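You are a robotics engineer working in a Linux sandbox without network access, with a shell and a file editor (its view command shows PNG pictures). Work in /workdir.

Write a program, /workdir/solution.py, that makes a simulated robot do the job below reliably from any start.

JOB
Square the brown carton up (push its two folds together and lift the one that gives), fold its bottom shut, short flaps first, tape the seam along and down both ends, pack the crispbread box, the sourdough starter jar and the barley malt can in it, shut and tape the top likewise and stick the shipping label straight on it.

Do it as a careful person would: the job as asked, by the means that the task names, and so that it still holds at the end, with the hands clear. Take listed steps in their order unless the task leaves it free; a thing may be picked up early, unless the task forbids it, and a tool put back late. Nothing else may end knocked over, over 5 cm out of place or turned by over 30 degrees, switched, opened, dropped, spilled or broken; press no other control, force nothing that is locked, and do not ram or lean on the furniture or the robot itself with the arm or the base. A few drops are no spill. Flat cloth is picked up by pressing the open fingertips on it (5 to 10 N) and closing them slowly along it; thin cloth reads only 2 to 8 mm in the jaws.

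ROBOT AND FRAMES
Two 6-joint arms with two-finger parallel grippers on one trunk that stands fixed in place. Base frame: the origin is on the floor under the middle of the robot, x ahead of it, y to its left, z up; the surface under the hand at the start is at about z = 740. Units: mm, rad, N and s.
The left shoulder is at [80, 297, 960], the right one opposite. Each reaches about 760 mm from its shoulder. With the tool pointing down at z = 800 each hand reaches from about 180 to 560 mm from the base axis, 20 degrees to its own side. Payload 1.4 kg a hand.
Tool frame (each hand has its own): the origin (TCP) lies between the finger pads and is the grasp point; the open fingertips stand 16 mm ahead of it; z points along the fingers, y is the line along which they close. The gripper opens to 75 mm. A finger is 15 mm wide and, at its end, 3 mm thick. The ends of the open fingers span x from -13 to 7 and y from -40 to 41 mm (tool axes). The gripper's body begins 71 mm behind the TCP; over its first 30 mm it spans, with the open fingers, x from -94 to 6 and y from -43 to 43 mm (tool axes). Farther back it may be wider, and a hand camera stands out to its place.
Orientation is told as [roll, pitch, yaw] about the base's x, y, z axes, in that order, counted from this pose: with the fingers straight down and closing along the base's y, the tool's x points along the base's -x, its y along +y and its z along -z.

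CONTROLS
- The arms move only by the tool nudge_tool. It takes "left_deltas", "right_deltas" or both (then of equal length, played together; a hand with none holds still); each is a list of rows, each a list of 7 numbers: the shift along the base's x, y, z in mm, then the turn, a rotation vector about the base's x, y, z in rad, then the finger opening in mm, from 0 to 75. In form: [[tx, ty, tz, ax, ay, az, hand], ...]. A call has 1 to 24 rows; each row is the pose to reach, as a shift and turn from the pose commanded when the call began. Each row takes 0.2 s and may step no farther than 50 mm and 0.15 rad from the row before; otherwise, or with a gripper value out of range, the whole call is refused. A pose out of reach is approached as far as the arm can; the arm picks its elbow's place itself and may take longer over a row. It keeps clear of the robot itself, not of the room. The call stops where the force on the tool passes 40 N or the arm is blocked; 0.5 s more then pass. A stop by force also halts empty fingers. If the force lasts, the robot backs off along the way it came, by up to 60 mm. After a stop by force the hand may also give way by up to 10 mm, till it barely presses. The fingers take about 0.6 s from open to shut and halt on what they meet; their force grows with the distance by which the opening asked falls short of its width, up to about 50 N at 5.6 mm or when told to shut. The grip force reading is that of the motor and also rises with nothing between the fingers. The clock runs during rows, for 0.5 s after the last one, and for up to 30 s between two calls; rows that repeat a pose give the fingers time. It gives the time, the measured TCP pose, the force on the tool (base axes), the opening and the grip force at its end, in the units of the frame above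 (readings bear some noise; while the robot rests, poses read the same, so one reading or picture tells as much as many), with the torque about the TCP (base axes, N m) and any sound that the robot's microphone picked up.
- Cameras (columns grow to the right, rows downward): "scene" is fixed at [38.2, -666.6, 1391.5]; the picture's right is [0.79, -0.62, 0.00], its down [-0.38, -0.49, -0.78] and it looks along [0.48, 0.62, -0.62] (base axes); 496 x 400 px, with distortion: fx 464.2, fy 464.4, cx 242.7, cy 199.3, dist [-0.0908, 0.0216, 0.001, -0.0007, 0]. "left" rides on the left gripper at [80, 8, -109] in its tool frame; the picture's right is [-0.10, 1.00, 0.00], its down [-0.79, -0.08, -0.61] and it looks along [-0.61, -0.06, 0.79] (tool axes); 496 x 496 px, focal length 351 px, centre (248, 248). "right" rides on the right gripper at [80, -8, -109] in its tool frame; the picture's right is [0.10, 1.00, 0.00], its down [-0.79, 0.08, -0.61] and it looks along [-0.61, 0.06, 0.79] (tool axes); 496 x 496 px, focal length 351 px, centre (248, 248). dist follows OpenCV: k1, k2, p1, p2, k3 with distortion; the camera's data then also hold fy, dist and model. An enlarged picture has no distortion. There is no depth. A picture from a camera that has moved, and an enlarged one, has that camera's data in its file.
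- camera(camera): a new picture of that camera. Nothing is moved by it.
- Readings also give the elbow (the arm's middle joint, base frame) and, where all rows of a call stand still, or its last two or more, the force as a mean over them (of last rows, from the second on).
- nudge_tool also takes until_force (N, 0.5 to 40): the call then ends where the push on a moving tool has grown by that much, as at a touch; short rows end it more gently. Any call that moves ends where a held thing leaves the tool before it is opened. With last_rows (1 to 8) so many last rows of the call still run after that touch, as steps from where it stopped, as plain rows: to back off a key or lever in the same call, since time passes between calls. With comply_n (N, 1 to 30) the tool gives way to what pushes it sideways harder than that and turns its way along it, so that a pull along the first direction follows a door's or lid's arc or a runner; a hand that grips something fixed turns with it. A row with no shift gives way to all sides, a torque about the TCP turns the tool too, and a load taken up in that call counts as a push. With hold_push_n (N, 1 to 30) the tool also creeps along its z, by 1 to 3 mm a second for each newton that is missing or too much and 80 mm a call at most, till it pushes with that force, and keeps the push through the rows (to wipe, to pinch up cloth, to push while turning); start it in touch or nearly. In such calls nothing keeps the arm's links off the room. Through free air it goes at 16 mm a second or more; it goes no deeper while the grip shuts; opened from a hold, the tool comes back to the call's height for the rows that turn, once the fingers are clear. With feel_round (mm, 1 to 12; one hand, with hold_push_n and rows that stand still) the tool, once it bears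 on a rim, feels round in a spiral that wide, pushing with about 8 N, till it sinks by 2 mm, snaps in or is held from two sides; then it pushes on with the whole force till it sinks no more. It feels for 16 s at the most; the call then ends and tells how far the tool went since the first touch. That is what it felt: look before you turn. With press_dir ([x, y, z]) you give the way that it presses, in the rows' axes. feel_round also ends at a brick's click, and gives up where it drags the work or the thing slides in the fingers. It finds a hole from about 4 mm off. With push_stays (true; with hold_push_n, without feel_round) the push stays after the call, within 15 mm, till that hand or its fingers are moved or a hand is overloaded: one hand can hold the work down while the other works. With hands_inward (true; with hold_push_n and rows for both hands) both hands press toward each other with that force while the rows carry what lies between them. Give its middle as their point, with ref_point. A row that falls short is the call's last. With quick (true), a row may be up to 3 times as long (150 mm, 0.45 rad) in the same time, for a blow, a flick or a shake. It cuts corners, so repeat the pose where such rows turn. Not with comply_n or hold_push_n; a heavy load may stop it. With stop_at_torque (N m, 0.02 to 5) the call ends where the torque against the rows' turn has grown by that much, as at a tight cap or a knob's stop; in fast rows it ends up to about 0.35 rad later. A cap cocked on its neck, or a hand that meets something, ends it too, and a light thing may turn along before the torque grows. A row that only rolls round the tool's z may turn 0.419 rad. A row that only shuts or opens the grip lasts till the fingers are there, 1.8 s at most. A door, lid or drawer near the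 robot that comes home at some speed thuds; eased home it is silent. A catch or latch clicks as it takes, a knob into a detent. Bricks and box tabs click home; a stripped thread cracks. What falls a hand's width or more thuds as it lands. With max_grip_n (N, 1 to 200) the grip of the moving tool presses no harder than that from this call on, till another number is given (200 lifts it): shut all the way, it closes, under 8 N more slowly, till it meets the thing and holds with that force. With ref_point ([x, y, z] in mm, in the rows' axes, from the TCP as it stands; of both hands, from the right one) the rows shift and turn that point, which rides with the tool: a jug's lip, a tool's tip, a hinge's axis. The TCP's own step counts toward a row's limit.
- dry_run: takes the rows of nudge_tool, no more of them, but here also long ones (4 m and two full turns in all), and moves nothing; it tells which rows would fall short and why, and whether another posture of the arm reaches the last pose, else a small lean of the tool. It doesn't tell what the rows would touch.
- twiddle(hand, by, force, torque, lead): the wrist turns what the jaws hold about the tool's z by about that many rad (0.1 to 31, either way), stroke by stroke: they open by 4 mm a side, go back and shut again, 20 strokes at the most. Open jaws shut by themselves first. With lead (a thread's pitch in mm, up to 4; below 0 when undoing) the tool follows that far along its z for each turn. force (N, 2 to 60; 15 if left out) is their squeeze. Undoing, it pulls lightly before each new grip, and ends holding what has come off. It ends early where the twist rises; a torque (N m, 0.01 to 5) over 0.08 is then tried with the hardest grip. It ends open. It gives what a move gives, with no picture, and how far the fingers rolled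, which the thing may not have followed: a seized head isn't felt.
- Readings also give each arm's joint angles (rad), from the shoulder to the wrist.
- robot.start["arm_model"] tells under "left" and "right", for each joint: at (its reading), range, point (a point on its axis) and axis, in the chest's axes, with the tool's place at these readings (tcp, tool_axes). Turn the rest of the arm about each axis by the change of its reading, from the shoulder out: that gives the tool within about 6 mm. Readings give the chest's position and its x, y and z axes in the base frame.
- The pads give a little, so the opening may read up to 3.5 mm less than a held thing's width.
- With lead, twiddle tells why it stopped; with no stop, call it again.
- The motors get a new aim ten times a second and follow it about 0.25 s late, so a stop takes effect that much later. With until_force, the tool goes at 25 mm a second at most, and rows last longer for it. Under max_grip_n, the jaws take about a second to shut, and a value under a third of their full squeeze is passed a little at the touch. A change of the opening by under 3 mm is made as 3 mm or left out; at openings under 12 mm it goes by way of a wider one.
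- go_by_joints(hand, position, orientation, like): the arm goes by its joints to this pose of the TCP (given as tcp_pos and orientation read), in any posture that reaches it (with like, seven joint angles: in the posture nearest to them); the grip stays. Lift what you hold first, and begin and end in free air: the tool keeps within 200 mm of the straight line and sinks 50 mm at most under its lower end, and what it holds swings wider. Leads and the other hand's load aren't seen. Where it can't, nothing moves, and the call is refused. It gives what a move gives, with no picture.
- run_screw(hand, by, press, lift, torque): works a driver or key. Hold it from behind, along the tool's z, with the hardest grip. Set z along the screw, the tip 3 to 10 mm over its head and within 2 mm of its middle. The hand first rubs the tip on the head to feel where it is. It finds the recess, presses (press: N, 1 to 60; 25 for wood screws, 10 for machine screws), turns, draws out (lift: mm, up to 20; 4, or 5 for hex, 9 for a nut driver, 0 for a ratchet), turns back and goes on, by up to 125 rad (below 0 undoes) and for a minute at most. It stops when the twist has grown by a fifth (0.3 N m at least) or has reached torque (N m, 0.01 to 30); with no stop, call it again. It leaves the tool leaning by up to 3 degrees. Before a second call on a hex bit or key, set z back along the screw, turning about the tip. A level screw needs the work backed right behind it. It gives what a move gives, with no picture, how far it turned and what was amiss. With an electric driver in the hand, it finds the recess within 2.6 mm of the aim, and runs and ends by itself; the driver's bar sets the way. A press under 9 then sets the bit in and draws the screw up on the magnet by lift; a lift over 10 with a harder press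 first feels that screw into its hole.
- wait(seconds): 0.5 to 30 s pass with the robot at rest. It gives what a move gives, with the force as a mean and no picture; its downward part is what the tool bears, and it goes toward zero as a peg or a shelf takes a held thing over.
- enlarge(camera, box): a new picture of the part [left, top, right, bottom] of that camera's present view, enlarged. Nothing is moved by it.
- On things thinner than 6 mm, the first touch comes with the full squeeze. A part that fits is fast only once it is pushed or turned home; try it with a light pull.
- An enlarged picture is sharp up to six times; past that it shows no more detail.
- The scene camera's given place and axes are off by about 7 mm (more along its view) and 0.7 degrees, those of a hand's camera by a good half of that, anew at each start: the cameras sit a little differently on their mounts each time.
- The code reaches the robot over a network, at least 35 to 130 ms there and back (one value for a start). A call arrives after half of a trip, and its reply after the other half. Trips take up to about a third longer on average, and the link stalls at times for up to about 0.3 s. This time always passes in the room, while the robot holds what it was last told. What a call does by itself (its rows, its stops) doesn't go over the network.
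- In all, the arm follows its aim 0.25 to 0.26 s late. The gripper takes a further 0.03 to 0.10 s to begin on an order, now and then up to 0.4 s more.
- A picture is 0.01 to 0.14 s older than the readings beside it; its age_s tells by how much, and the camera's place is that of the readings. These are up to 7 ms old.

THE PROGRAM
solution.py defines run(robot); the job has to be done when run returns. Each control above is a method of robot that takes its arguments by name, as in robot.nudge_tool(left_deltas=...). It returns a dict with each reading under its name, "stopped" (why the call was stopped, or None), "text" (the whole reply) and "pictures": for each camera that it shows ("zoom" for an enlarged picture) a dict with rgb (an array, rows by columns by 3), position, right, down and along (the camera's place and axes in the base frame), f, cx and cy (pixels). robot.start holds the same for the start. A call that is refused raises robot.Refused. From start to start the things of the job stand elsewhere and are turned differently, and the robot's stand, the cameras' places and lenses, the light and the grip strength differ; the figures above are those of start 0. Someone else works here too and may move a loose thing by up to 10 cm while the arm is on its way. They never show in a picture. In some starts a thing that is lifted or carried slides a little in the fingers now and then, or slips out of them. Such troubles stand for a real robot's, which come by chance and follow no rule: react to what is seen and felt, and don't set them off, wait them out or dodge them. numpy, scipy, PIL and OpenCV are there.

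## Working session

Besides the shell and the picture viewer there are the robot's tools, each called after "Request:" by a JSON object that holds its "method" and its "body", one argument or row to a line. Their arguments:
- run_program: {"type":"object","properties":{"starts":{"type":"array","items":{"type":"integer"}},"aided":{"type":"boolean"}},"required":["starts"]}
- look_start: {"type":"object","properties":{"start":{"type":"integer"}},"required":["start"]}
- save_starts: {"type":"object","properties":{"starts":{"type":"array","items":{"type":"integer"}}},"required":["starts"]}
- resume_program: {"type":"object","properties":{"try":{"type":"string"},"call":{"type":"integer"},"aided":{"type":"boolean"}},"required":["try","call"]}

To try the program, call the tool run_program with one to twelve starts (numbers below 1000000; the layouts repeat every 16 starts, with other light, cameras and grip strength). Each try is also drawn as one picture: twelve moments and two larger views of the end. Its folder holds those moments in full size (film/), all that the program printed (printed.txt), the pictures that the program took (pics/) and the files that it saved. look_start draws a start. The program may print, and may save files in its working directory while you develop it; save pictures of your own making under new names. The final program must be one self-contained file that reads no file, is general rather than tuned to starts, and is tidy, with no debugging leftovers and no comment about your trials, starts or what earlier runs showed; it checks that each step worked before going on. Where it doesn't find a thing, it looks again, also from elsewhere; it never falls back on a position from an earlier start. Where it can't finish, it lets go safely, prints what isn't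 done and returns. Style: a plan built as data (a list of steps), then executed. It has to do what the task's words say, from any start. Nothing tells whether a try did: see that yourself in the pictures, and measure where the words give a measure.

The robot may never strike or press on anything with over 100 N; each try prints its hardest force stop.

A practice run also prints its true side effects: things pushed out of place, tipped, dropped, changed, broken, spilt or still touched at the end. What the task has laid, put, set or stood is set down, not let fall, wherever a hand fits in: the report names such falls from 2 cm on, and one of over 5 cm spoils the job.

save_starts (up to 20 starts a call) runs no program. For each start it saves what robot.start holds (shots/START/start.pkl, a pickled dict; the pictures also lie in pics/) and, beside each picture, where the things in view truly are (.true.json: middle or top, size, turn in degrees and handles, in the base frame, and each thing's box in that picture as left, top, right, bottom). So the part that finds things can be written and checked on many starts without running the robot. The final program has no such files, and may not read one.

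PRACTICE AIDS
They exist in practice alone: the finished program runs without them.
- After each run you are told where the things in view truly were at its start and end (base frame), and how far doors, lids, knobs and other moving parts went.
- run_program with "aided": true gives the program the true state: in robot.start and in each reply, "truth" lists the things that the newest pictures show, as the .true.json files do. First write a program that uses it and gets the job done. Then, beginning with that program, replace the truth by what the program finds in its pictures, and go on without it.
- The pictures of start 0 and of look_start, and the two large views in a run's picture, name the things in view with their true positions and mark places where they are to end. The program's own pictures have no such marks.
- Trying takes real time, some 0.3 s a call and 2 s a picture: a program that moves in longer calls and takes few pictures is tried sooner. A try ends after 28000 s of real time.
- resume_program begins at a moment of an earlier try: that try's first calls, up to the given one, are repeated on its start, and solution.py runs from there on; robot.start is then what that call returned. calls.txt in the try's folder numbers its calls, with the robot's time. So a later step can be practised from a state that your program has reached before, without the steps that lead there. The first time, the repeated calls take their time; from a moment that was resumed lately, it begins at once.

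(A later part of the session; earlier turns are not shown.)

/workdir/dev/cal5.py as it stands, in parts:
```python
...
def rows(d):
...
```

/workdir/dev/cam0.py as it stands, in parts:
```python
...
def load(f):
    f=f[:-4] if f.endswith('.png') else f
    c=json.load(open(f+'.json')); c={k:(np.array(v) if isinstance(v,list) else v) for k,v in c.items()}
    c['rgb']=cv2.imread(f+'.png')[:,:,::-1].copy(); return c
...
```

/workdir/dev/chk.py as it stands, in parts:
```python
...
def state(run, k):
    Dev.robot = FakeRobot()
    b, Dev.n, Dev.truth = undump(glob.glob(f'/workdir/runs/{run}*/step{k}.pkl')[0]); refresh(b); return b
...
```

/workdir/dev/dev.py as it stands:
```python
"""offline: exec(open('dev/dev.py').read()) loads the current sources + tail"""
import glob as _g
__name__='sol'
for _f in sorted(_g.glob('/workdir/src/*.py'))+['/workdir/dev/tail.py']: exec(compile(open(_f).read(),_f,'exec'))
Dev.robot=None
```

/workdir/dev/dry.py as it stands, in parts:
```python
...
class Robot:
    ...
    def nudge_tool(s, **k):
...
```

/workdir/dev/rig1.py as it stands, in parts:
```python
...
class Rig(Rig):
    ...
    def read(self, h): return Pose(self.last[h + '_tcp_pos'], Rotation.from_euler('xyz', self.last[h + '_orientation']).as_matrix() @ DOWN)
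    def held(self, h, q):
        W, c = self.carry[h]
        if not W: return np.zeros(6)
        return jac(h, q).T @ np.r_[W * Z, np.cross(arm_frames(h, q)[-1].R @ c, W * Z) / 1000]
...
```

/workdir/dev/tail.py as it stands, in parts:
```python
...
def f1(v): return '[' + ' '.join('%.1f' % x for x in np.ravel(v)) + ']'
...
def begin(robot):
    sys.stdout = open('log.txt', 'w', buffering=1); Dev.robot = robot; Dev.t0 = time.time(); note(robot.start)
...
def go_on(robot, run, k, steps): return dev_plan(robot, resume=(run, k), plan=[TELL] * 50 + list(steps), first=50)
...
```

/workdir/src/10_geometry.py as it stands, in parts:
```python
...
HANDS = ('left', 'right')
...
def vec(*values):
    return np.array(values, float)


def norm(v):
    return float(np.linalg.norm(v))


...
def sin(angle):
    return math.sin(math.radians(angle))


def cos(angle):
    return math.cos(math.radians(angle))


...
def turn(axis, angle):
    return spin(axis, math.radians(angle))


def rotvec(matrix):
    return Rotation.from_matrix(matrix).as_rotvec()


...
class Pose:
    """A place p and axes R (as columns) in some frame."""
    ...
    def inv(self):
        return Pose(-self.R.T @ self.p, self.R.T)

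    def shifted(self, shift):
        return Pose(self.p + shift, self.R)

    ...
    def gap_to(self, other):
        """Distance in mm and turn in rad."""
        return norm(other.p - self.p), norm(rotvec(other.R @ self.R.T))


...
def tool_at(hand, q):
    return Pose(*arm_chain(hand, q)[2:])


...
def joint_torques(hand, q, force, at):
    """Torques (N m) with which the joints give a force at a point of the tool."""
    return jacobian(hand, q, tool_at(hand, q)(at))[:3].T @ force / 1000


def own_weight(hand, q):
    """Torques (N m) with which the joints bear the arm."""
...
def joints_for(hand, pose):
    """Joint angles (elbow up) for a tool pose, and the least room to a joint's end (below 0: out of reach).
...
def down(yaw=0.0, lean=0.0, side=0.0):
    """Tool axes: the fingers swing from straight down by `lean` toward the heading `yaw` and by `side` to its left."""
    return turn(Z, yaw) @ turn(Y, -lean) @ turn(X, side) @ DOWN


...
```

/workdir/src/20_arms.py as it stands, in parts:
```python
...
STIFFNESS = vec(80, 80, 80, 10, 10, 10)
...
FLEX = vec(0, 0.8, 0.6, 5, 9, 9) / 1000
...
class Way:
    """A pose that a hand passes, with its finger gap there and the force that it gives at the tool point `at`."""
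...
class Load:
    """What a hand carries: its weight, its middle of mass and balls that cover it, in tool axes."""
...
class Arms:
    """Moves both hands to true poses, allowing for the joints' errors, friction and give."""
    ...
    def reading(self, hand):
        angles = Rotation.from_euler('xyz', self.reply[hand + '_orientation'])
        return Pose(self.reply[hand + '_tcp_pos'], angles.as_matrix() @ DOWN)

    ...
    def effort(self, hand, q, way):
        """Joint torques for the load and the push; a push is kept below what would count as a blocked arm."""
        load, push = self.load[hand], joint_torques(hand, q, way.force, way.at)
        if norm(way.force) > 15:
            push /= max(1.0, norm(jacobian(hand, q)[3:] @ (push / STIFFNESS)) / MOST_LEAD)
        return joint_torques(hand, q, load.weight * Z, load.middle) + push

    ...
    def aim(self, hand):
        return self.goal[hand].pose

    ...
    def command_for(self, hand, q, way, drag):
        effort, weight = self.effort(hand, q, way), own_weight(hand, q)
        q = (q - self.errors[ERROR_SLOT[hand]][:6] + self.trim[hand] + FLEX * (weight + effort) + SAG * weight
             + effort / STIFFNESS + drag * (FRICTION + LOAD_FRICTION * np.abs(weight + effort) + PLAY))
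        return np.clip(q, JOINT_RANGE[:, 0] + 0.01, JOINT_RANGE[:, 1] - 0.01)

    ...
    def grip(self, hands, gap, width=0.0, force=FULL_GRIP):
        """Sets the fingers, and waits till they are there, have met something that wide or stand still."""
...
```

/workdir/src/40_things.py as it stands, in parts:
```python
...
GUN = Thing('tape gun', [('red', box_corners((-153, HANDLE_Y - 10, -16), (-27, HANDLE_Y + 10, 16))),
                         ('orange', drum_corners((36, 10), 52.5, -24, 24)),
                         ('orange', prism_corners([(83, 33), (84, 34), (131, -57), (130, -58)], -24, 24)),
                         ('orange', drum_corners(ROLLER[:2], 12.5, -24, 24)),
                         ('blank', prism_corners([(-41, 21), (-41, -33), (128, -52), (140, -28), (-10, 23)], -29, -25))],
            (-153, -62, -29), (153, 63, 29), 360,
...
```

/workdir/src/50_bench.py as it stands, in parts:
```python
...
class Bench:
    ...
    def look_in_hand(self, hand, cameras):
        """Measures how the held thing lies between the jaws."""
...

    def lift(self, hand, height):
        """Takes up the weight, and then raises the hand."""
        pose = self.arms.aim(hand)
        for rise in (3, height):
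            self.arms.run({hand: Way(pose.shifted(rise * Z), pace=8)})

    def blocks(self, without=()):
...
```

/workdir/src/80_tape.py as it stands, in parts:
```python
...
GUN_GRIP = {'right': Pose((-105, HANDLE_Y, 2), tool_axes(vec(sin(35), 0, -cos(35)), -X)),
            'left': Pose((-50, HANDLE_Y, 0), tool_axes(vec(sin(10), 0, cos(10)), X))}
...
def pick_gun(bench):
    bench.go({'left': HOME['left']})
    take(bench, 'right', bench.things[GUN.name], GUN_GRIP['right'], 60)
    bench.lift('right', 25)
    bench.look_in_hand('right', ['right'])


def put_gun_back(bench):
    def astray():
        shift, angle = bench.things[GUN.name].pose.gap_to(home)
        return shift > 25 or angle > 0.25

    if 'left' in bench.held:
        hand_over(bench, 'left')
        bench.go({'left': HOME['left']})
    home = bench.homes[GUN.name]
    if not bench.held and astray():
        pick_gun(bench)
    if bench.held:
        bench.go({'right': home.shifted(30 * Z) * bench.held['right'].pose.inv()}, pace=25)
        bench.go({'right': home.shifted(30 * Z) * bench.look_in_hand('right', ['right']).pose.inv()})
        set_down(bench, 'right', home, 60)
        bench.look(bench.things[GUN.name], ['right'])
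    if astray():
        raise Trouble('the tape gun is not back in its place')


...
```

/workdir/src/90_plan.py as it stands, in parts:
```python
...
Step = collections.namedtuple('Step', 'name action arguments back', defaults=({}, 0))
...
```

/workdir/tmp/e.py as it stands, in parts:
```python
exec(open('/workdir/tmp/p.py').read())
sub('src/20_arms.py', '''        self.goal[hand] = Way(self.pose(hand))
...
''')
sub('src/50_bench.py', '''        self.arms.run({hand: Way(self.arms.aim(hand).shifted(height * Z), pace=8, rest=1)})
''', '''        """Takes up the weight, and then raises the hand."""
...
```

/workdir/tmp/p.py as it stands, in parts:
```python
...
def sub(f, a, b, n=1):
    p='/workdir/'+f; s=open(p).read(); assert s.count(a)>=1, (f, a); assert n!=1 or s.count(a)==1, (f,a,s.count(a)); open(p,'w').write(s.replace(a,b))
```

```bash
cd /workdir; python3 - <<'E'
import json,glob,math
for i in range(16):
    fs=glob.glob(f'shots/{i}/**/*.true.json',recursive=True)
    got={}
    for f in fs:
        d=json.load(open(f))
        if isinstance(d,dict): d=d.get('things',d)
        for t in d: got[t['name']]=t
    s=''
    for k,t in got.items():
        if 'gun' in k:
            c=t['centre']; s+=f" {t['name'][:16]} {c} y{t.get('yaw')}"
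            a=math.radians(t['yaw']); g=(c[0]-105*math.cos(a)+18.3*math.sin(a),c[1]-105*math.sin(a)-18.3*math.cos(a)); s+=f" grip({g[0]:.0f},{g[1]:.0f}) r={math.hypot(g[0]-60,g[1]+300):.0f}"
    print(i,s)
E
grep -h "   tape gun \[" runs/*/log.txt | sort | uniq | head -60; grep -n -B2 -A22 'HANDLE_Y' src/40_things.py | head -90
```

```text
0 
1 
2 
3 
4 
5 
6 
7 
8 
9 
10 
11 
12 
13 
14  red tape gun [675.0, -354.0, 769.0] y4.0 grip(572,-380) r=518
15 
   tape gun [567.1 -291.4 769.0] yaw 10.1 | err [3.1 1.6 0.0] yaw 10.0 tilt 0 m=0.76
   tape gun [567.3 -291.4 769.0] yaw 10.1 | err [3.3 1.6 0.0] yaw 10.0 tilt 0 m=0.77
   tape gun [587.1 -325.4 769.0] yaw 10.1 | err [-1.9 10.6 0.0] yaw 10.0 tilt 0 (old) m=0.48
   tape gun [589.5 -336.9 769.0] yaw 9.2 | err [0.5 -0.9 0.0] yaw 10.0 tilt 0 m=0.74
   tape gun [589.5 -353.1 769.0] yaw 1.2 | err [2.5 0.9 0.0] yaw 2.0 tilt 0 m=0.68
   tape gun [605.0 -492.2 769.0] yaw 15.2 m=0.78
   tape gun [612.6 -266.3 769.0] yaw -10.2 m=0.75
   tape gun [612.9 -266.6 769.0] yaw -10.2 m=0.76
   tape gun [617.0 -423.5 769.0] yaw 8.0 m=0.71
   tape gun [617.6 -314.6 769.0] yaw -7.8 | err [4.6 -0.6 0.0] yaw -8.0 tilt 0 (old) m=0.69
   tape gun [646.3 -427.6 769.0] yaw 11.6 m=0.76
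   tape gun [678.8 -350.6 769.0] yaw 3.5 | err [3.8 3.4 0.0] yaw 4.0 tilt 0 (old) m=0.63
   tape gun [716.5 -327.3 769.0] yaw 3.1 | err [1.5 1.7 0.0] yaw 4.0 tilt 0 (old) m=0.66
   tape gun [716.6 -327.5 769.0] yaw 3.1 | err [1.6 1.5 0.0] yaw 4.0 tilt 0 (old) m=0.65
   tape gun [717.5 -325.0 769.0] yaw 3.4 | err [2.5 4.0 0.0] yaw 4.0 tilt 0 (old) m=0.70
70-
71-# The tape gun's axes: x toward its nose, y toward its blade, z up as it lies.
72:HANDLE_Y, ROLLER = -18.3, vec(140, -49, 0)
73:GUN = Thing('tape gun', [('red', box_corners((-153, HANDLE_Y - 10, -16), (-27, HANDLE_Y + 10, 16))),
74-                         ('orange', drum_corners((36, 10), 52.5, -24, 24)),
75-                         ('orange', prism_corners([(83, 33), (84, 34), (131, -57), (130, -58)], -24, 24)),
76-                         ('orange', drum_corners(ROLLER[:2], 12.5, -24, 24)),
77-                         ('blank', prism_corners([(-41, 21), (-41, -33), (128, -52), (140, -28), (-10, 23)], -29, -25))],
78-            (-153, -62, -29), (153, 63, 29), 360,
79:            [(x, HANDLE_Y, 0, 19) for x in range(-137, -20, 28)] + [(36, 10, 0, 57), (95, -25, 0, 30), (132, -40, 0, 27)],
80:            4.4, (HANDLE_Y, 20.0), FULL_GRIP)
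81-
82-# How a thing may lie after it has slipped from the fingers.
83-RESTINGS = {GUN.name: [GUN], JAR.name: [JAR, JAR.toppled()], CAN.name: [CAN, CAN.toppled()],
84-            CRISPBREAD.name: [CRISPBREAD, FLAT_CRISPBREAD, CRISPBREAD.toppled()]}
85-
86-# The feeder's x points from the label's free end, which is toward the robot, to its far end; the label's middle is its origin.
87-FEEDER = Thing('label feeder', [('dark', box_corners((-22, -59, -75), (84, 59, -1))),
88-                                ('pale', box_corners((-26, -38, -0.1), (57, 38, 0))),
89-                                ('blank', box_corners((-60, -42, -3), (-22, 42, 1)))], (-57, -60, -75), (85, 60, 1), 180)
90-
91-LONG, WIDE, CARD, FLAP = 220.0, 150.0, 3.5, 75.0
92-LONG_WALL, SHORT_WALL = 50.7, 47.0
93-BOTTOM, TOP = 0, 1
94-LONG_WALLS, SHORT_WALLS = [0, 2], [1, 3]
95-# Where flaps come to rest: when they have been folded down, and when they have been pressed right back.
96-SPRUNG, CREASED = 52.0, 92.0
97-
98-
99-class Carton(Thing):
100-    """Axes: x along the long walls, y from the bottom to the top. Walls 0 and 2 are long, 1 and 3 short.
101-
102-    `fold` is the angle between the walls, `flaps[end, wall]` how far each flap is folded in.
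```

```bash
cd /workdir; ls runs/095_start26 | head -30; sed -n 240,262p runs/095_start26/calls.txt | cut -c1-260; grep -n "\[24[0-9]\]\|\[25[0-9]\]\|\[26[0-9]\]\|TROUBLE" runs/095_start26/log.txt | cut -c1-220 | head -50
```

```text
calls.txt
film
film.png
log.txt
pics
printed.txt
see177.jpg
see190.jpg
see195.jpg
see203.jpg
see208.jpg
see214.jpg
see219.jpg
see238.jpg
see243.jpg
see262.jpg
solution.py
step4.pkl
step5.pkl
step6.pkl
step7.pkl
step7_1.pkl
step99.pkl
240 402.4 s nudge_tool
241 405.9 s nudge_tool
242 406.0 s camera
243 406.1 s enlarge
244 408.2 s nudge_tool
245 409.2 s nudge_tool
246 410.6 s nudge_tool
247 411.6 s nudge_tool
248 412.4 s nudge_tool
249 414.1 s nudge_tool
250 415.8 s nudge_tool
251 416.8 s nudge_tool
252 418.4 s nudge_tool
253 419.4 s nudge_tool
254 420.9 s nudge_tool
255 422.1 s nudge_tool
256 423.1 s nudge_tool
257 425.6 s nudge_tool
258 426.4 s go_by_joints
259 427.2 s go_by_joints
260 430.5 s nudge_tool
261 430.6 s camera
262 430.7 s enlarge
44:[240]  r tip=[426.8 -85.1 1008.9] e=[-2.5 -1.1 -2.0] eR=[-0.5 0.4 0.1] F=[2.8 1.8 -0.3] gap=60.0
45:[243] see tape gun [717.6 -326.4 769.0] yaw 3.5 | err [2.6 2.6 0.0] yaw 4.0 tilt 0 m=0.79 moved 1
46:[244]  r tip=[623.4 -349.4 761.3] e=[-2.1 1.1 1.7] eR=[-0.1 0.3 -0.1] F=[-6.2 -0.3 2.3] gap=60.0
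47:[245]  r tip=[626.9 -350.7 760.3] e=[1.3 -0.2 0.6] eR=[-0.1 -0.3 -0.2] F=[-6.0 1.0 1.4] gap=60.0
48:[246]  r tip=[627.2 -350.6 760.4] e=[1.6 -0.1 0.7] eR=[0.0 -0.4 -0.1] F=[-7.8 2.0 2.2] gap=21.8
49:[248]  r tip=[628.1 -351.5 763.7] e=[2.4 -1.1 0.9] eR=[0.3 -0.6 -0.1] F=[3.5 -0.3 -7.3] gap=21.8
50:  [249] >> stopped in row 3 (right hand): the arm was blocked; the commanded pose is now the measured one
51:  [250] >> stopped in row 3 (right hand): the arm was blocked; the commanded pose is now the measured one
52:[250]  r tip=[616.1 -350.8 777.3] e=[1.9 0.1 2.0] eR=[0.0 -0.5 0.0] F=[0.5 -0.9 -1.8] gap=21.8
53:TROUBLE 7 Trouble('stopped in row 3 (right hand): the arm was blocked') after_stop:493 < run:477 < run_stages:2594 < lift:1277 < pick_gun:2052 < fetch_gun:2082
54:[250]  true [447.8 29.7 866.0] ex[-86 -51   0] ey[   0    0 -100] yaw -149.3 fold 87 bbf=53 fbf=52 lbf=95 rbf=95
57:[251]  l tip=[236.8 324.0 947.0] e=[-0.0 -0.0 -0.0] eR=[-0.0 -0.1 0.0] F=[-0.4 0.3 -0.6] gap=74.4
58:[252]  l tip=[233.4 324.2 1005.3] e=[-0.6 -0.5 -1.6] eR=[0.1 0.2 -0.1] F=[-4.1 -0.5 -3.6] gap=74.4
59:  [254] >> stopped in row 2 (right hand): the arm was blocked; the commanded pose is now the measured one
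60:[256]  r tip=[628.9 -351.9 784.9] e=[12.3 -0.9 7.2] eR=[-0.4 -3.0 -0.0] F=[0.9 -0.9 -3.1] gap=21.8
61:[257]  r tip=[632.2 -353.6 882.2] e=[15.5 -2.6 4.4] eR=[-0.4 -3.8 -0.2] F=[0.4 -0.1 -7.1] gap=21.8
62:[262] see carton [448.3 29.7 865.7] yaw -149.2 fold 88 flaps [[51, 92, 53, 92], [0, 0, 0, 0]] | err [0.5 0.1 -0.3] 0.2deg fold 87 bb=53 fb=52 lb=95 rb=95 m=0.90 moved 1
65:  [263] >> stopped in row 3 (right hand): the arm was blocked; the commanded pose is now the measured one
66:  [264] >> stopped in row 3 (right hand): the arm was blocked; the commanded pose is now the measured one
67:TROUBLE 7 Trouble('stopped in row 3 (right hand): the arm was blocked') after_stop:493 < run:477 < run_stages:2594 < go:1319 < hand_over:2033 < fetch_gun:2084
68:[264]  true [447.8 29.7 866.0] ex[-86 -51   0] ey[   0    0 -100] yaw -149.3 fold 87 bbf=53 fbf=52 lbf=95 rbf=95
```

```bash
cd /workdir; cat > tmp/t1.py <<'E'
exec(open('/workdir/src/10_geometry.py').read()); exec(open('/workdir/src/20_arms.py').read())
np.set_printoptions(precision=3,suppress=True)
p=Pose((614,-350,771),down(3.5,35))
q0,r=joints_for('right',p); print(q0,r, own_weight('right',q0))
for x,z,a in ((36,64,-10.8),(36,72,-10.8),(36,80,-10.8),(36,88,-10.8)):
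    q,r=joints_for('right',Pose(p.p+vec(x,0,z),turn(Y,a)@p.R)); print(x,z,q-q0,r)
print(joint_torques('right',q0,4.4*Z,GUN:=p.inv()(vec(736,-326,769)))/STIFFNESS)
E
python3 tmp/t1.py
```

```text
[-0.108  0.947  1.364  0.227  1.474 -0.139] 0.7533508198039982 [  0.    -12.909  -5.647  -0.804  -0.039  -0.   ]
36 64 [ 0.001 -0.09  -0.008 -0.09  -0.014  0.014] 0.7417405993710718
36 72 [ 0.001 -0.103 -0.019 -0.067 -0.014  0.014] 0.7274411945534092
36 80 [ 0.001 -0.115 -0.031 -0.043 -0.014  0.014] 0.7117368956803438
36 88 [ 0.001 -0.127 -0.043 -0.019 -0.014  0.014] 0.6946426512950455
[ 0.    -0.036 -0.024 -0.096 -0.017  0.004]
```

```bash
cd /workdir; cat > dev/exp.py <<'E'
def run(robot):
    begin(robot); r0 = robot.start; p0 = vec(*r0['right_tcp_pos']); q0 = vec(*r0['right_joint angles']); last = [r0['clock']]
    a = Arms(robot); sent = [a.reading('right')]; base = joints_for('right', sent[0])[0]
    def go(tag, *rows, **kw):
        P = [tool_at('right', base + vec(0, r[0], r[1], r[2], 0, 0) / 1000) for r in rows]
        r = robot.nudge_tool(right_deltas=[[*map(float, p.p - sent[0].p), *map(float, rotvec(p.R @ sent[0].R.T)), 0] for p in P], **kw)
        sent[0] = P[-1]; dq = ((vec(*r['right_joint angles']) - q0) * 1000).round().astype(int)[[1, 3, 4]]
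        print(tag, len(rows), 'cmd', rows[-1], 'dq', dq.tolist(), 'lead %.0f' % norm(P[-1].p - r['right_tcp_pos']), 'at', f1((vec(*r['right_tcp_pos']) - p0)[::2]), 'F', f1(r['right_wrist_force']), 'dt %.1f' % (r['clock'] - last[0]), r['stopped']); last[0] = r['clock']
        if r['stopped']: a.reply = r; sent[0] = a.reading('right')
        return r['stopped']
    for k in (1, 2, 3): go('load', (-20 * k, -20 * k, -45 * k))
    for k in range(1, 7):
        if go('J3J4', (-60, -60 - 20 * k, -135 - 5 * k)): return
    for k in range(1, 12):
        if go('J2 quick', (-60 - 12 * k, -180, -165), quick=True): return
    for k in range(1, 8):
        if go('J2', (-192 - 12 * k, -180, -165)): return
E
dev/build
```

```text
2692 lines
```

Request:
{"method": "resume_program", "body": {
  "try": "095_start26",
  "call": 246
}}

```text
start 26: the program ran to its end; ended at 420 s after 11 calls; force stops 0; side effects: pk gun is still touched; pk gun does not stay where it was left; picture: runs/097_start26/film.png
truly, at the start (base frame, mm): brown carton middle [497.0, 164.0, 742.0], turned 6.0 degrees; crispbread box middle [433.0, 345.0, 773.0], turned 110.0 degrees; brown carton inside top [501.0, 119.0, 818.0], turned 6.0 degrees; sourdough starter jar middle [494.0, -192.0, 776.0], turned 125.0 degrees; barley malt can middle [506.0, -285.0, 775.0], turned -123.0 degrees; shipping label middle [620.0, 385.0, 815.0], turned -89.0 degrees; bakery door lever middle [238.0, 636.0, 1021.0], turned to -0.0 degrees (shut 0.0, open 40.0); bakery door middle [-50.0, 636.0, 999.0], turned to 0.0 degrees (shut 0.0, open 100.0); brown carton left top flap middle [454.0, 245.0, 748.0], turned to 0.0 degrees (shut 90.0, open 0.0)
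truly, at the end (base frame, mm): brown carton middle [412.0, 97.0, 866.0], turned -149.0 degrees; crispbread box middle [427.0, 418.0, 773.0], turned -161.0 degrees; sourdough starter jar middle [502.0, -325.0, 776.0], turned 125.0 degrees; barley malt can middle [392.0, -341.0, 775.0], turned -122.0 degrees; shipping label middle [620.0, 385.0, 815.0], turned -89.0 degrees; red tape gun middle [760.0, -338.0, 833.0], turned 3.0 degrees; bakery door lever middle [238.0, 636.0, 1021.0], turned to -0.0 degrees (shut 0.0, open 40.0); brown carton front bottom flap middle [427.0, 71.0, 941.0], turned to 51.5 degrees (shut 90.0, open 0.0); brown carton front top flap middle [412.0, 96.0, 778.0], turned to 1.5 degrees (shut 90.0, open 0.0); brown carton back wall middle [484.0, -38.0, 866.0], turned to 92.6 degrees (shut 90.0, open 0.0); brown carton back top flap middle [484.0, -38.0, 778.0], turned to 0.8 degrees (shut 90.0, open 0.0); brown carton right bottom flap middle [385.0, -10.0, 910.0], turned to 95.1 degrees (shut 90.0, open 0.0); brown carton left bottom flap middle [511.0, 68.0, 910.0], turned to 95.2 degrees (shut 90.0, open 0.0); linen cloth middle [719.0, -730.0, 901.0], its own corners [[945.0, -872.0, 901.0], [926.0, -572.0, 901.0], [504.0, -594.0, 903.0], [522.0, -893.0, 901.0]], 100% lying open; brown carton right wall middle [351.0, -28.0, 866.0], turned to 87.4 degrees (shut 90.0, open 0.0); brown carton left wall middle [544.0, 86.0, 866.0], turned to 87.4 degrees (shut 90.0, open 0.0)
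truly, parts that move: bakery door lever turns from 0 (shut) to 40 (open) degrees: -0 at the start, -0 to -0 on the way, -0 at the end; bakery door turns from 0 (shut) to 100 (open) degrees: 0 at the start, 0 to 0 on the way, 0 at the end; brown carton left top flap turns from 90 (shut) to 0 (open) degrees: 0 at the start, 0 to 0 on the way, 0 at the end; brown carton front bottom flap turns from 90 (shut) to 0 (open) degrees: 51.5 at the start, 51.5 to 51.5 on the way, 51.5 at the end; brown carton back top flap turns from 90 (shut) to 0 (open) degrees: 0.8 at the start, 0.8 to 0.8 on the way, 0.8 at the end; brown carton front top flap turns from 90 (shut) to 0 (open) degrees: 1.5 at the start, 1.5 to 1.5 on the way, 1.5 at the end; brown carton back wall turns from 90 (shut) to 0 (open) degrees: 92.6 at the start, 92.6 to 92.6 on the way, 92.6 at the end; brown carton right bottom flap turns from 90 (shut) to 0 (open) degrees: 95.1 at the start, 95.1 to 95.1 on the way, 95.1 at the end
```

```bash
cd /workdir; cat runs/097_start26/log.txt
```

```text
load 1 cmd (-20, -20, -45) dq [-2, -2, 0] lead 29 at [0.8 1.1] F [-5.6 1.7 1.1] dt 0.8 None
load 1 cmd (-40, -40, -90) dq [-3, -7, -2] lead 55 at [3.5 4.8] F [-7.8 1.7 -2.6] dt 0.8 None
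load 1 cmd (-60, -60, -135) dq [-5, -39, -33] lead 64 at [20.2 20.2] F [-5.2 0.5 -3.4] dt 0.8 None
J3J4 1 cmd (-60, -80, -140) dq [-5, -65, -38] lead 61 at [29.8 30.6] F [-5.3 1.1 -2.9] dt 0.9 None
J3J4 1 cmd (-60, -100, -145) dq [-7, -80, -47] lead 63 at [36.2 37.9] F [-7.6 1.3 -2.9] dt 0.8 None
J3J4 1 cmd (-60, -120, -150) dq [-7, -98, -49] lead 64 at [42.3 45.4] F [-7.1 0.5 -2.8] dt 0.8 None
J3J4 1 cmd (-60, -140, -155) dq [-9, -107, -61] lead 67 at [47.4 51.2] F [-7.4 1.1 -3.8] dt 0.9 None
J3J4 1 cmd (-60, -160, -160) dq [-9, -133, -61] lead 66 at [54.8 61.2] F [-7.7 0.0 -3.7] dt 0.8 None
J3J4 1 cmd (-60, -180, -165) dq [-10, -148, -63] lead 69 at [59.7 68.2] F [-7.7 1.3 -3.8] dt 0.8 None
J2 quick 1 cmd (-72, -180, -165) dq [-10, -152, -61] lead 73 at [60.9 70.5] F [-6.0 1.3 -3.4] dt 0.8 None
J2 quick 1 cmd (-84, -180, -165) dq [-7, -148, 0] lead 98 at [47.7 57.1] F [0.0 -0.8 -2.4] dt 1.3 stopped in row 1 (right hand): the arm was blocked; the commanded pose is now the measured one
```

```bash
cd /workdir; cat > tmp/t1.py <<'E'
exec(open('/workdir/dev/chk.py').read())
np.set_printoptions(precision=1,suppress=True)
import glob
for run,k in (('095_start26',7),('089_start5',17),('089_start5',18),('090_start28',8),('090_start28',9)):
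    try: b=state(run,k)
    except Exception as e: print(run,k,e); continue
    b=b[0] if isinstance(b,tuple) else b
    a=b.arms
    for h in HANDS: print(run,k,h,a.sent[h].p-a.reading(h).p, '%.2f'%a.sent[h].gap_to(a.reading(h))[1], a.load[h].weight)
b=state('095_start26',7); b=b[0] if isinstance(b,tuple) else b; a=b.arms
for x in (460,510,570,614):
    p=Pose((x,-350,771),down(3.5,35)); q=joints_for('right',p)[0]
    a.errors[:]=0
    for w in (0,4.4):
        a.load['right']=Load(w,GUN_GRIP['right'].inv()(20*X))
        for d in (1,-1):
            drag=np.sign(joints_for('right',p.shifted(d*5*Z))[0]-q)
            c=a.command_for('right',q,Way(p),drag); rd=q+FLEX*(own_weight('right',q)+a.effort('right',q,Way(p)))
            print(x,w,d,tool_at('right',c).p-tool_at('right',rd).p,'%.0f'%norm(tool_at('right',c).p-tool_at('right',rd).p),(c-rd)*1000)
E
python3 tmp/t1.py
```

```text
095_start26 7 left [ 0.1 -0.8 -2.7] 0.02 0.0
095_start26 7 right [-7.3 -4.7  7.4] 0.03 0.0
089_start5 17 left [ 6.7 -6.1 54.8] 0.20 4.4
089_start5 17 right [-2.6 -0.1  3.1] 0.02 0.0
089_start5 18 left [ 2.3  1.9 49.2] 0.13 4.4
089_start5 18 right [-9.8 -1.9 -1.1] 0.03 0.0
090_start28 8 left [ 4.8 -5.5 56.1] 0.20 4.4
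090_start28 8 right [-2.1 -0.1  3.3] 0.02 0.0
090_start28 9 left [ 2.4 -2.9 32.4] 0.09 4.4
090_start28 9 right [-9.  -4.4 -1.7] 0.03 0.0
460 0 1 [ 8.5 -1.3 15. ] 17 [  0.  -31.  -20.   23.6   0.    0. ]
460 0 -1 [ -5.6   0.9 -10. ] 12 [  0.   21.6  16.2 -23.6   0.    0. ]
460 4.4 1 [41.2 -2.8 46.4] 62 [  0.  -62.3 -40.6 -72.2 -20.9   4.6]
460 4.4 -1 [27.6 -0.6 16.4] 32 [   0.    -2.2   -4.4 -119.4  -20.9    4.6]
510 0 1 [ 8.7 -1.2 18.4] 20 [  0.  -34.2 -20.2  23.6   0.    0. ]
510 0 -1 [ -5.6   0.8 -12.1] 13 [  0.   23.2  16.  -23.6   0.    0. ]
510 4.4 1 [41.6 -2.2 53.9] 68 [  0.  -68.6 -42.  -72.8 -19.6   4.6]
510 4.4 -1 [28.3 -0.4 17.5] 33 [   0.    -3.    -5.8 -120.   -19.6    4.6]
570 0 1 [ 8.7 -1.  23. ] 25 [  0.  -38.  -20.5  23.6   0.    0. ]
570 0 -1 [ -5.4   0.6 -14.8] 16 [  0.   25.2  15.7 -23.6   0.    0. ]
570 4.4 1 [41.6 -1.7 63.9] 76 [  0.  -76.3 -43.7 -73.2 -18.4   4.6]
570 4.4 -1 [28.9 -0.2 19. ] 35 [   0.    -3.9   -7.5 -120.4  -18.4    4.6]
614 0 1 [ 8.5 -0.9 26.6] 28 [  0.  -40.8 -20.6  23.6   0.    0. ]
614 0 -1 [ -5.2   0.6 -16.9] 18 [  0.   26.6  15.6 -23.6   0.    0. ]
614 4.4 1 [41.  -1.3 71.7] 83 [  0.  -81.9 -45.  -73.5 -17.8   4.6]
614 4.4 -1 [29.2  0.  20.3] 36 [   0.    -4.5   -8.8 -120.7  -17.8    4.6]
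```

```bash
cd /workdir; python3 - <<'E'
s=open('dev/exp.py').read()
s=s.replace("go('J2 quick', (-60 - 12 * k, -180, -165), quick=True)","go('J2', (-60 - 12 * k, -180, -165))").replace("'lead %.0f' % norm(P[-1].p - r['right_tcp_pos'])","'lead', f1((P[-1].p - r['right_tcp_pos'])[::2])")
s=s.replace("sent[0] = a.reading('right')\n        return","sent[0] = a.reading('right'); print(r['text'][-900:])\n        return")
open('dev/exp.py','w').write(s)
E
dev/build
```

```text
2692 lines
```

Request:
{"method": "resume_program", "body": {
  "try": "095_start26",
  "call": 246
}}

```text
start 26: the program ran to its end; ended at 420 s after 11 calls; force stops 0; side effects: pk gun is still touched; pk gun does not stay where it was left; picture: runs/098_start26/film.png
truly, at the start (base frame, mm): brown carton middle [497.0, 164.0, 742.0], turned 6.0 degrees; crispbread box middle [433.0, 345.0, 773.0], turned 110.0 degrees; brown carton inside top [501.0, 119.0, 818.0], turned 6.0 degrees; sourdough starter jar middle [494.0, -192.0, 776.0], turned 125.0 degrees; barley malt can middle [506.0, -285.0, 775.0], turned -123.0 degrees; shipping label middle [620.0, 385.0, 815.0], turned -89.0 degrees; bakery door lever middle [238.0, 636.0, 1021.0], turned to -0.0 degrees (shut 0.0, open 40.0); bakery door middle [-50.0, 636.0, 999.0], turned to 0.0 degrees (shut 0.0, open 100.0); brown carton left top flap middle [454.0, 245.0, 748.0], turned to 0.0 degrees (shut 90.0, open 0.0)
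truly, at the end (base frame, mm): brown carton middle [412.0, 97.0, 866.0], turned -149.0 degrees; crispbread box middle [427.0, 418.0, 773.0], turned -161.0 degrees; sourdough starter jar middle [502.0, -325.0, 776.0], turned 125.0 degrees; barley malt can middle [392.0, -341.0, 775.0], turned -122.0 degrees; shipping label middle [620.0, 385.0, 815.0], turned -89.0 degrees; red tape gun middle [761.0, -339.0, 834.0], turned 3.0 degrees; bakery door lever middle [238.0, 636.0, 1021.0], turned to -0.0 degrees (shut 0.0, open 40.0); brown carton front bottom flap middle [427.0, 71.0, 941.0], turned to 51.5 degrees (shut 90.0, open 0.0); brown carton front top flap middle [412.0, 96.0, 778.0], turned to 1.5 degrees (shut 90.0, open 0.0); brown carton back wall middle [484.0, -38.0, 866.0], turned to 92.6 degrees (shut 90.0, open 0.0); brown carton right bottom flap middle [385.0, -10.0, 910.0], turned to 95.1 degrees (shut 90.0, open 0.0); brown carton back top flap middle [484.0, -38.0, 778.0], turned to 0.8 degrees (shut 90.0, open 0.0); linen cloth middle [719.0, -730.0, 901.0], its own corners [[945.0, -872.0, 901.0], [926.0, -572.0, 901.0], [504.0, -594.0, 903.0], [522.0, -893.0, 901.0]], 100% lying open; brown carton left bottom flap middle [511.0, 68.0, 910.0], turned to 95.2 degrees (shut 90.0, open 0.0); brown carton right wall middle [351.0, -28.0, 866.0], turned to 87.4 degrees (shut 90.0, open 0.0); brown carton left wall middle [544.0, 86.0, 866.0], turned to 87.4 degrees (shut 90.0, open 0.0)
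truly, parts that move: bakery door lever turns from 0 (shut) to 40 (open) degrees: -0 at the start, -0 to -0 on the way, -0 at the end; bakery door turns from 0 (shut) to 100 (open) degrees: 0 at the start, 0 to 0 on the way, 0 at the end; brown carton left top flap turns from 90 (shut) to 0 (open) degrees: 0 at the start, 0 to 0 on the way, 0 at the end; brown carton front bottom flap turns from 90 (shut) to 0 (open) degrees: 51.5 at the start, 51.5 to 51.5 on the way, 51.5 at the end; brown carton back top flap turns from 90 (shut) to 0 (open) degrees: 0.8 at the start, 0.8 to 0.8 on the way, 0.8 at the end; brown carton front top flap turns from 90 (shut) to 0 (open) degrees: 1.5 at the start, 1.5 to 1.5 on the way, 1.5 at the end; brown carton back wall turns from 90 (shut) to 0 (open) degrees: 92.6 at the start, 92.6 to 92.6 on the way, 92.6 at the end; brown carton right bottom flap turns from 90 (shut) to 0 (open) degrees: 95.1 at the start, 95.1 to 95.1 on the way, 95.1 at the end
```

```bash
cd /workdir; cat runs/098_start26/log.txt | cut -c1-250
```

```text
load 1 cmd (-20, -20, -45) dq [-2, -2, 0] lead [18.6 22.3] at [0.8 1.1] F [-5.6 1.7 1.1] dt 0.8 None
load 1 cmd (-40, -40, -90) dq [-3, -9, -4] lead [33.1 42.9] at [4.3 5.6] F [-7.6 1.6 -2.5] dt 0.8 None
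load 1 cmd (-60, -60, -135) dq [-5, -37, -31] lead [34.0 55.1] at [19.8 19.9] F [-5.3 0.5 -3.3] dt 0.7 None
J3J4 1 cmd (-60, -80, -140) dq [-5, -56, -42] lead [32.0 55.4] at [28.2 28.5] F [-5.7 1.1 -3.1] dt 0.8 None
J3J4 1 cmd (-60, -100, -145) dq [-7, -72, -52] lead [31.9 57.5] at [34.5 35.4] F [-7.4 1.1 -3.0] dt 0.8 None
J3J4 1 cmd (-60, -120, -150) dq [-7, -96, -54] lead [29.7 56.6] at [42.7 45.4] F [-6.7 0.3 -3.3] dt 0.8 None
J3J4 1 cmd (-60, -140, -155) dq [-9, -124, -58] lead [26.6 54.2] at [51.6 57.1] F [-5.9 0.2 -2.1] dt 0.9 None
J3J4 1 cmd (-60, -160, -160) dq [-9, -126, -58] lead [31.3 62.4] at [52.4 58.3] F [-8.2 0.1 -3.6] dt 0.8 None
J3J4 1 cmd (-60, -180, -165) dq [-10, -150, -61] lead [28.8 61.0] at [60.3 69.2] F [-7.3 1.2 -3.5] dt 0.8 None
J2 1 cmd (-72, -180, -165) dq [-10, -154, -63] lead [28.5 66.9] at [61.2 70.8] F [-6.3 0.9 -3.8] dt 0.8 None
J2 1 cmd (-84, -180, -165) dq [-7, -148, -4] lead [41.8 87.4] at [48.3 57.9] F [-0.2 0.1 -2.1] dt 1.3 stopped in row 1 (right hand): the arm was blocked; the commanded pose is now the measured one
clock: 419.9
left_tcp_pos: [237.0, 328.3, 962.9]
left_orientation: [0.023, -0.061, -0.22]
left_wrist_force: [0.2, -1.1, 0.0]
left_torque: [0.03, -0.02, 0.0]
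left_finger_gap: 74.4
left_gripper_force: 0.1
left_joint angles: [-0.084, -0.257, 0.0, 2.107, 1.227, 1.573, -0.302]
left_elbow: [13.0, 296.2, 1215.0]
right_tcp_pos: [664.1, -363.1, 837.9]
right_orientation: [-0.075, -0.834, 0.114]
right_wrist_force: [-0.2, 0.1, -2.1]
right_torque: [-0.08, 0.36, 0.02]
right_finger_gap: 21.8
right_gripper_force: 57.0
right_joint angles: [-0.119, 0.89, 0.0, 1.306, 0.113, 1.473, -0.157]
right_elbow: [283.8, -327.0, 1125.9]
right joints allow a turn about the tool's z of: [2.269, -1.92]
chest position: [0.1, -0.1, 959.9]
chest axes: [[1.0, 0.0, -0.0001], [0.0, 1.0, 0.0], [0.0001, 0.0, 1.0]]
stops so far: 1
stopped in row 1 (right hand): the arm was blocked; the commanded pose is now the measured one
```

```bash
cd /workdir; cat tmp/p.py; python3 - <<'E'
exec(open('/workdir/tmp/p.py').read())
sub('50_bench','''    def lift(self, hand, height):
        """Takes up the weight, and then raises the hand."""
        pose = self.arms.aim(hand)
        for rise in (3, height):
            self.arms.run({hand: Way(pose.shifted(rise * Z), pace=8)})
''','''    def lift(self, hand, height):
        """Takes up the weight, and then raises the hand briskly: a loaded arm that creeps would count as blocked."""
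        pose = self.arms.aim(hand)
        for rise in (1, height):
            self.arms.run({hand: Way(pose.shifted(rise * Z), pace=height / 3)})
''')
sub('80_tape','''    bench.lift('right', 25)
    bench.look_in_hand('right', ['right'])
''','''    bench.lift('right', 75)
    bench.look_in_hand('right', ['right'])
''')
sub('80_tape','''        bench.go({'right': home.shifted(30 * Z) * bench.held['right'].pose.inv()}, pace=25)
        bench.go({'right': home.shifted(30 * Z) * bench.look_in_hand('right', ['right']).pose.inv()})
''','''        bench.go({'right': home.shifted(45 * Z) * bench.held['right'].pose.inv()}, pace=25)
        bench.arms.run({'right': Way(home.shifted(22 * Z) * bench.look_in_hand('right', ['right']).pose.inv(), pace=8)})
''')
E
grep -n "lift(" src/*.py
cat > dev/exp.py <<'E'
TRIES = 2
def run(robot):
    go_on(robot, '095_start26', 7, [Step('fetch', fetch_gun), Step('back', put_gun_back), Step('fetch', fetch_gun), Step('back', put_gun_back)])
E
dev/build
```

```text
import re
def sub(f, a, b, n=1):
    p='/workdir/'+f; s=open(p).read(); assert s.count(a)>=1, (f, a); assert n!=1 or s.count(a)==1, (f,a,s.count(a)); open(p,'w').write(s.replace(a,b))
src/50_bench.py:79:    def lift(self, hand, height):
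src/60_goods.py:86:    bench.lift(hand, 22)
src/80_tape.py:32:    bench.lift('right', 25)
src/85_pack.py:61:    bench.lift(hand, 30)
2678 linesTraceback (most recent call last):
  File "<stdin>", line 2, in <module>
  File "<string>", line 3, in sub
FileNotFoundError: [Errno 2] No such file or directory: '/workdir/50_bench'
```

```bash
cd /workdir; python3 - <<'E'
exec(open('/workdir/tmp/p.py').read())
sub('src/50_bench.py','''    def lift(self, hand, height):
        """Takes up the weight, and then raises the hand."""
        pose = self.arms.aim(hand)
        for rise in (3, height):
            self.arms.run({hand: Way(pose.shifted(rise * Z), pace=8)})
''','''    def lift(self, hand, height):
        """Takes up the weight, and then raises the hand briskly: a loaded arm that creeps would count as blocked."""
        pose = self.arms.aim(hand)
        for rise in (1, height):
            self.arms.run({hand: Way(pose.shifted(rise * Z), pace=height / 3)})
''')
sub('src/80_tape.py','''    bench.lift('right', 25)
''','''    bench.lift('right', 75)
''')
sub('src/80_tape.py','''        bench.go({'right': home.shifted(30 * Z) * bench.held['right'].pose.inv()}, pace=25)
        bench.go({'right': home.shifted(30 * Z) * bench.look_in_hand('right', ['right']).pose.inv()})
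''','''        bench.go({'right': home.shifted(45 * Z) * bench.held['right'].pose.inv()}, pace=25)
        bench.arms.run({'right': Way(home.shifted(22 * Z) * bench.look_in_hand('right', ['right']).pose.inv(), pace=8)})
''')
E
dev/build
```

```text
2678 lines
```

Request:
{"method": "resume_program", "body": {
  "try": "095_start26",
  "call": 238,
  "aided": true
}}

```text
start 26: the program ran to its end; ended at 560 s after 110 calls; force stops 0; side effects: none; picture: runs/099_start26/film.png
truly, at the start (base frame, mm): brown carton middle [497.0, 164.0, 742.0], turned 6.0 degrees; crispbread box middle [433.0, 345.0, 773.0], turned 110.0 degrees; brown carton inside top [501.0, 119.0, 818.0], turned 6.0 degrees; sourdough starter jar middle [494.0, -192.0, 776.0], turned 125.0 degrees; barley malt can middle [506.0, -285.0, 775.0], turned -123.0 degrees; shipping label middle [620.0, 385.0, 815.0], turned -89.0 degrees; bakery door lever middle [238.0, 636.0, 1021.0], turned to -0.0 degrees (shut 0.0, open 40.0); bakery door middle [-50.0, 636.0, 999.0], turned to 0.0 degrees (shut 0.0, open 100.0); brown carton left top flap middle [454.0, 245.0, 748.0], turned to 0.0 degrees (shut 90.0, open 0.0)
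truly, at the end (base frame, mm): brown carton middle [412.0, 97.0, 866.0], turned -149.0 degrees; crispbread box middle [427.0, 418.0, 773.0], turned -161.0 degrees; sourdough starter jar middle [502.0, -325.0, 776.0], turned 125.0 degrees; barley malt can middle [392.0, -341.0, 775.0], turned -122.0 degrees; shipping label middle [620.0, 385.0, 815.0], turned -89.0 degrees; red tape gun middle [702.0, -325.0, 769.0], turned 4.0 degrees; bakery door lever middle [238.0, 636.0, 1021.0], turned to -0.0 degrees (shut 0.0, open 40.0); brown carton front bottom flap middle [427.0, 71.0, 941.0], turned to 51.5 degrees (shut 90.0, open 0.0); brown carton back wall middle [484.0, -38.0, 866.0], turned to 92.6 degrees (shut 90.0, open 0.0); brown carton back top flap middle [484.0, -38.0, 778.0], turned to 0.8 degrees (shut 90.0, open 0.0); brown carton right bottom flap middle [385.0, -10.0, 910.0], turned to 95.1 degrees (shut 90.0, open 0.0); brown carton back bottom flap middle [468.0, -12.0, 940.0], turned to 53.2 degrees (shut 90.0, open 0.0); brown carton left bottom flap middle [511.0, 68.0, 910.0], turned to 95.2 degrees (shut 90.0, open 0.0); brown carton right wall middle [351.0, -28.0, 866.0], turned to 87.4 degrees (shut 90.0, open 0.0); linen cloth middle [719.0, -730.0, 901.0], its own corners [[945.0, -872.0, 901.0], [926.0, -572.0, 901.0], [504.0, -594.0, 903.0], [522.0, -893.0, 901.0]], 100% lying open; bakery door middle [-50.0, 636.0, 999.0], turned to 0.0 degrees (shut 0.0, open 100.0)
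truly, parts that move: bakery door lever turns from 0 (shut) to 40 (open) degrees: -0 at the start, -0 to -0 on the way, -0 at the end; bakery door turns from 0 (shut) to 100 (open) degrees: 0 at the start, 0 to 0 on the way, 0 at the end; brown carton left top flap turns from 90 (shut) to 0 (open) degrees: 0 at the start, 0 to 1.3 on the way, 1.2 at the end; brown carton back bottom flap turns from 90 (shut) to 0 (open) degrees: 0.3 at the start, -1.5 to 90.5 on the way, 53.2 at the end; brown carton back wall turns from 90 (shut) to 0 (open) degrees: 91.9 at the start, 91.9 to 94.6 on the way, 92.6 at the end; brown carton right bottom flap turns from 90 (shut) to 0 (open) degrees: -0 at the start, -0 to 172 on the way, 95.1 at the end; brown carton right wall turns from 90 (shut) to 0 (open) degrees: 88.1 at the start, 85.4 to 88.1 on the way, 87.4 at the end; brown carton left bottom flap turns from 90 (shut) to 0 (open) degrees: 0.1 at the start, 0.1 to 172 on the way, 95.2 at the end
```

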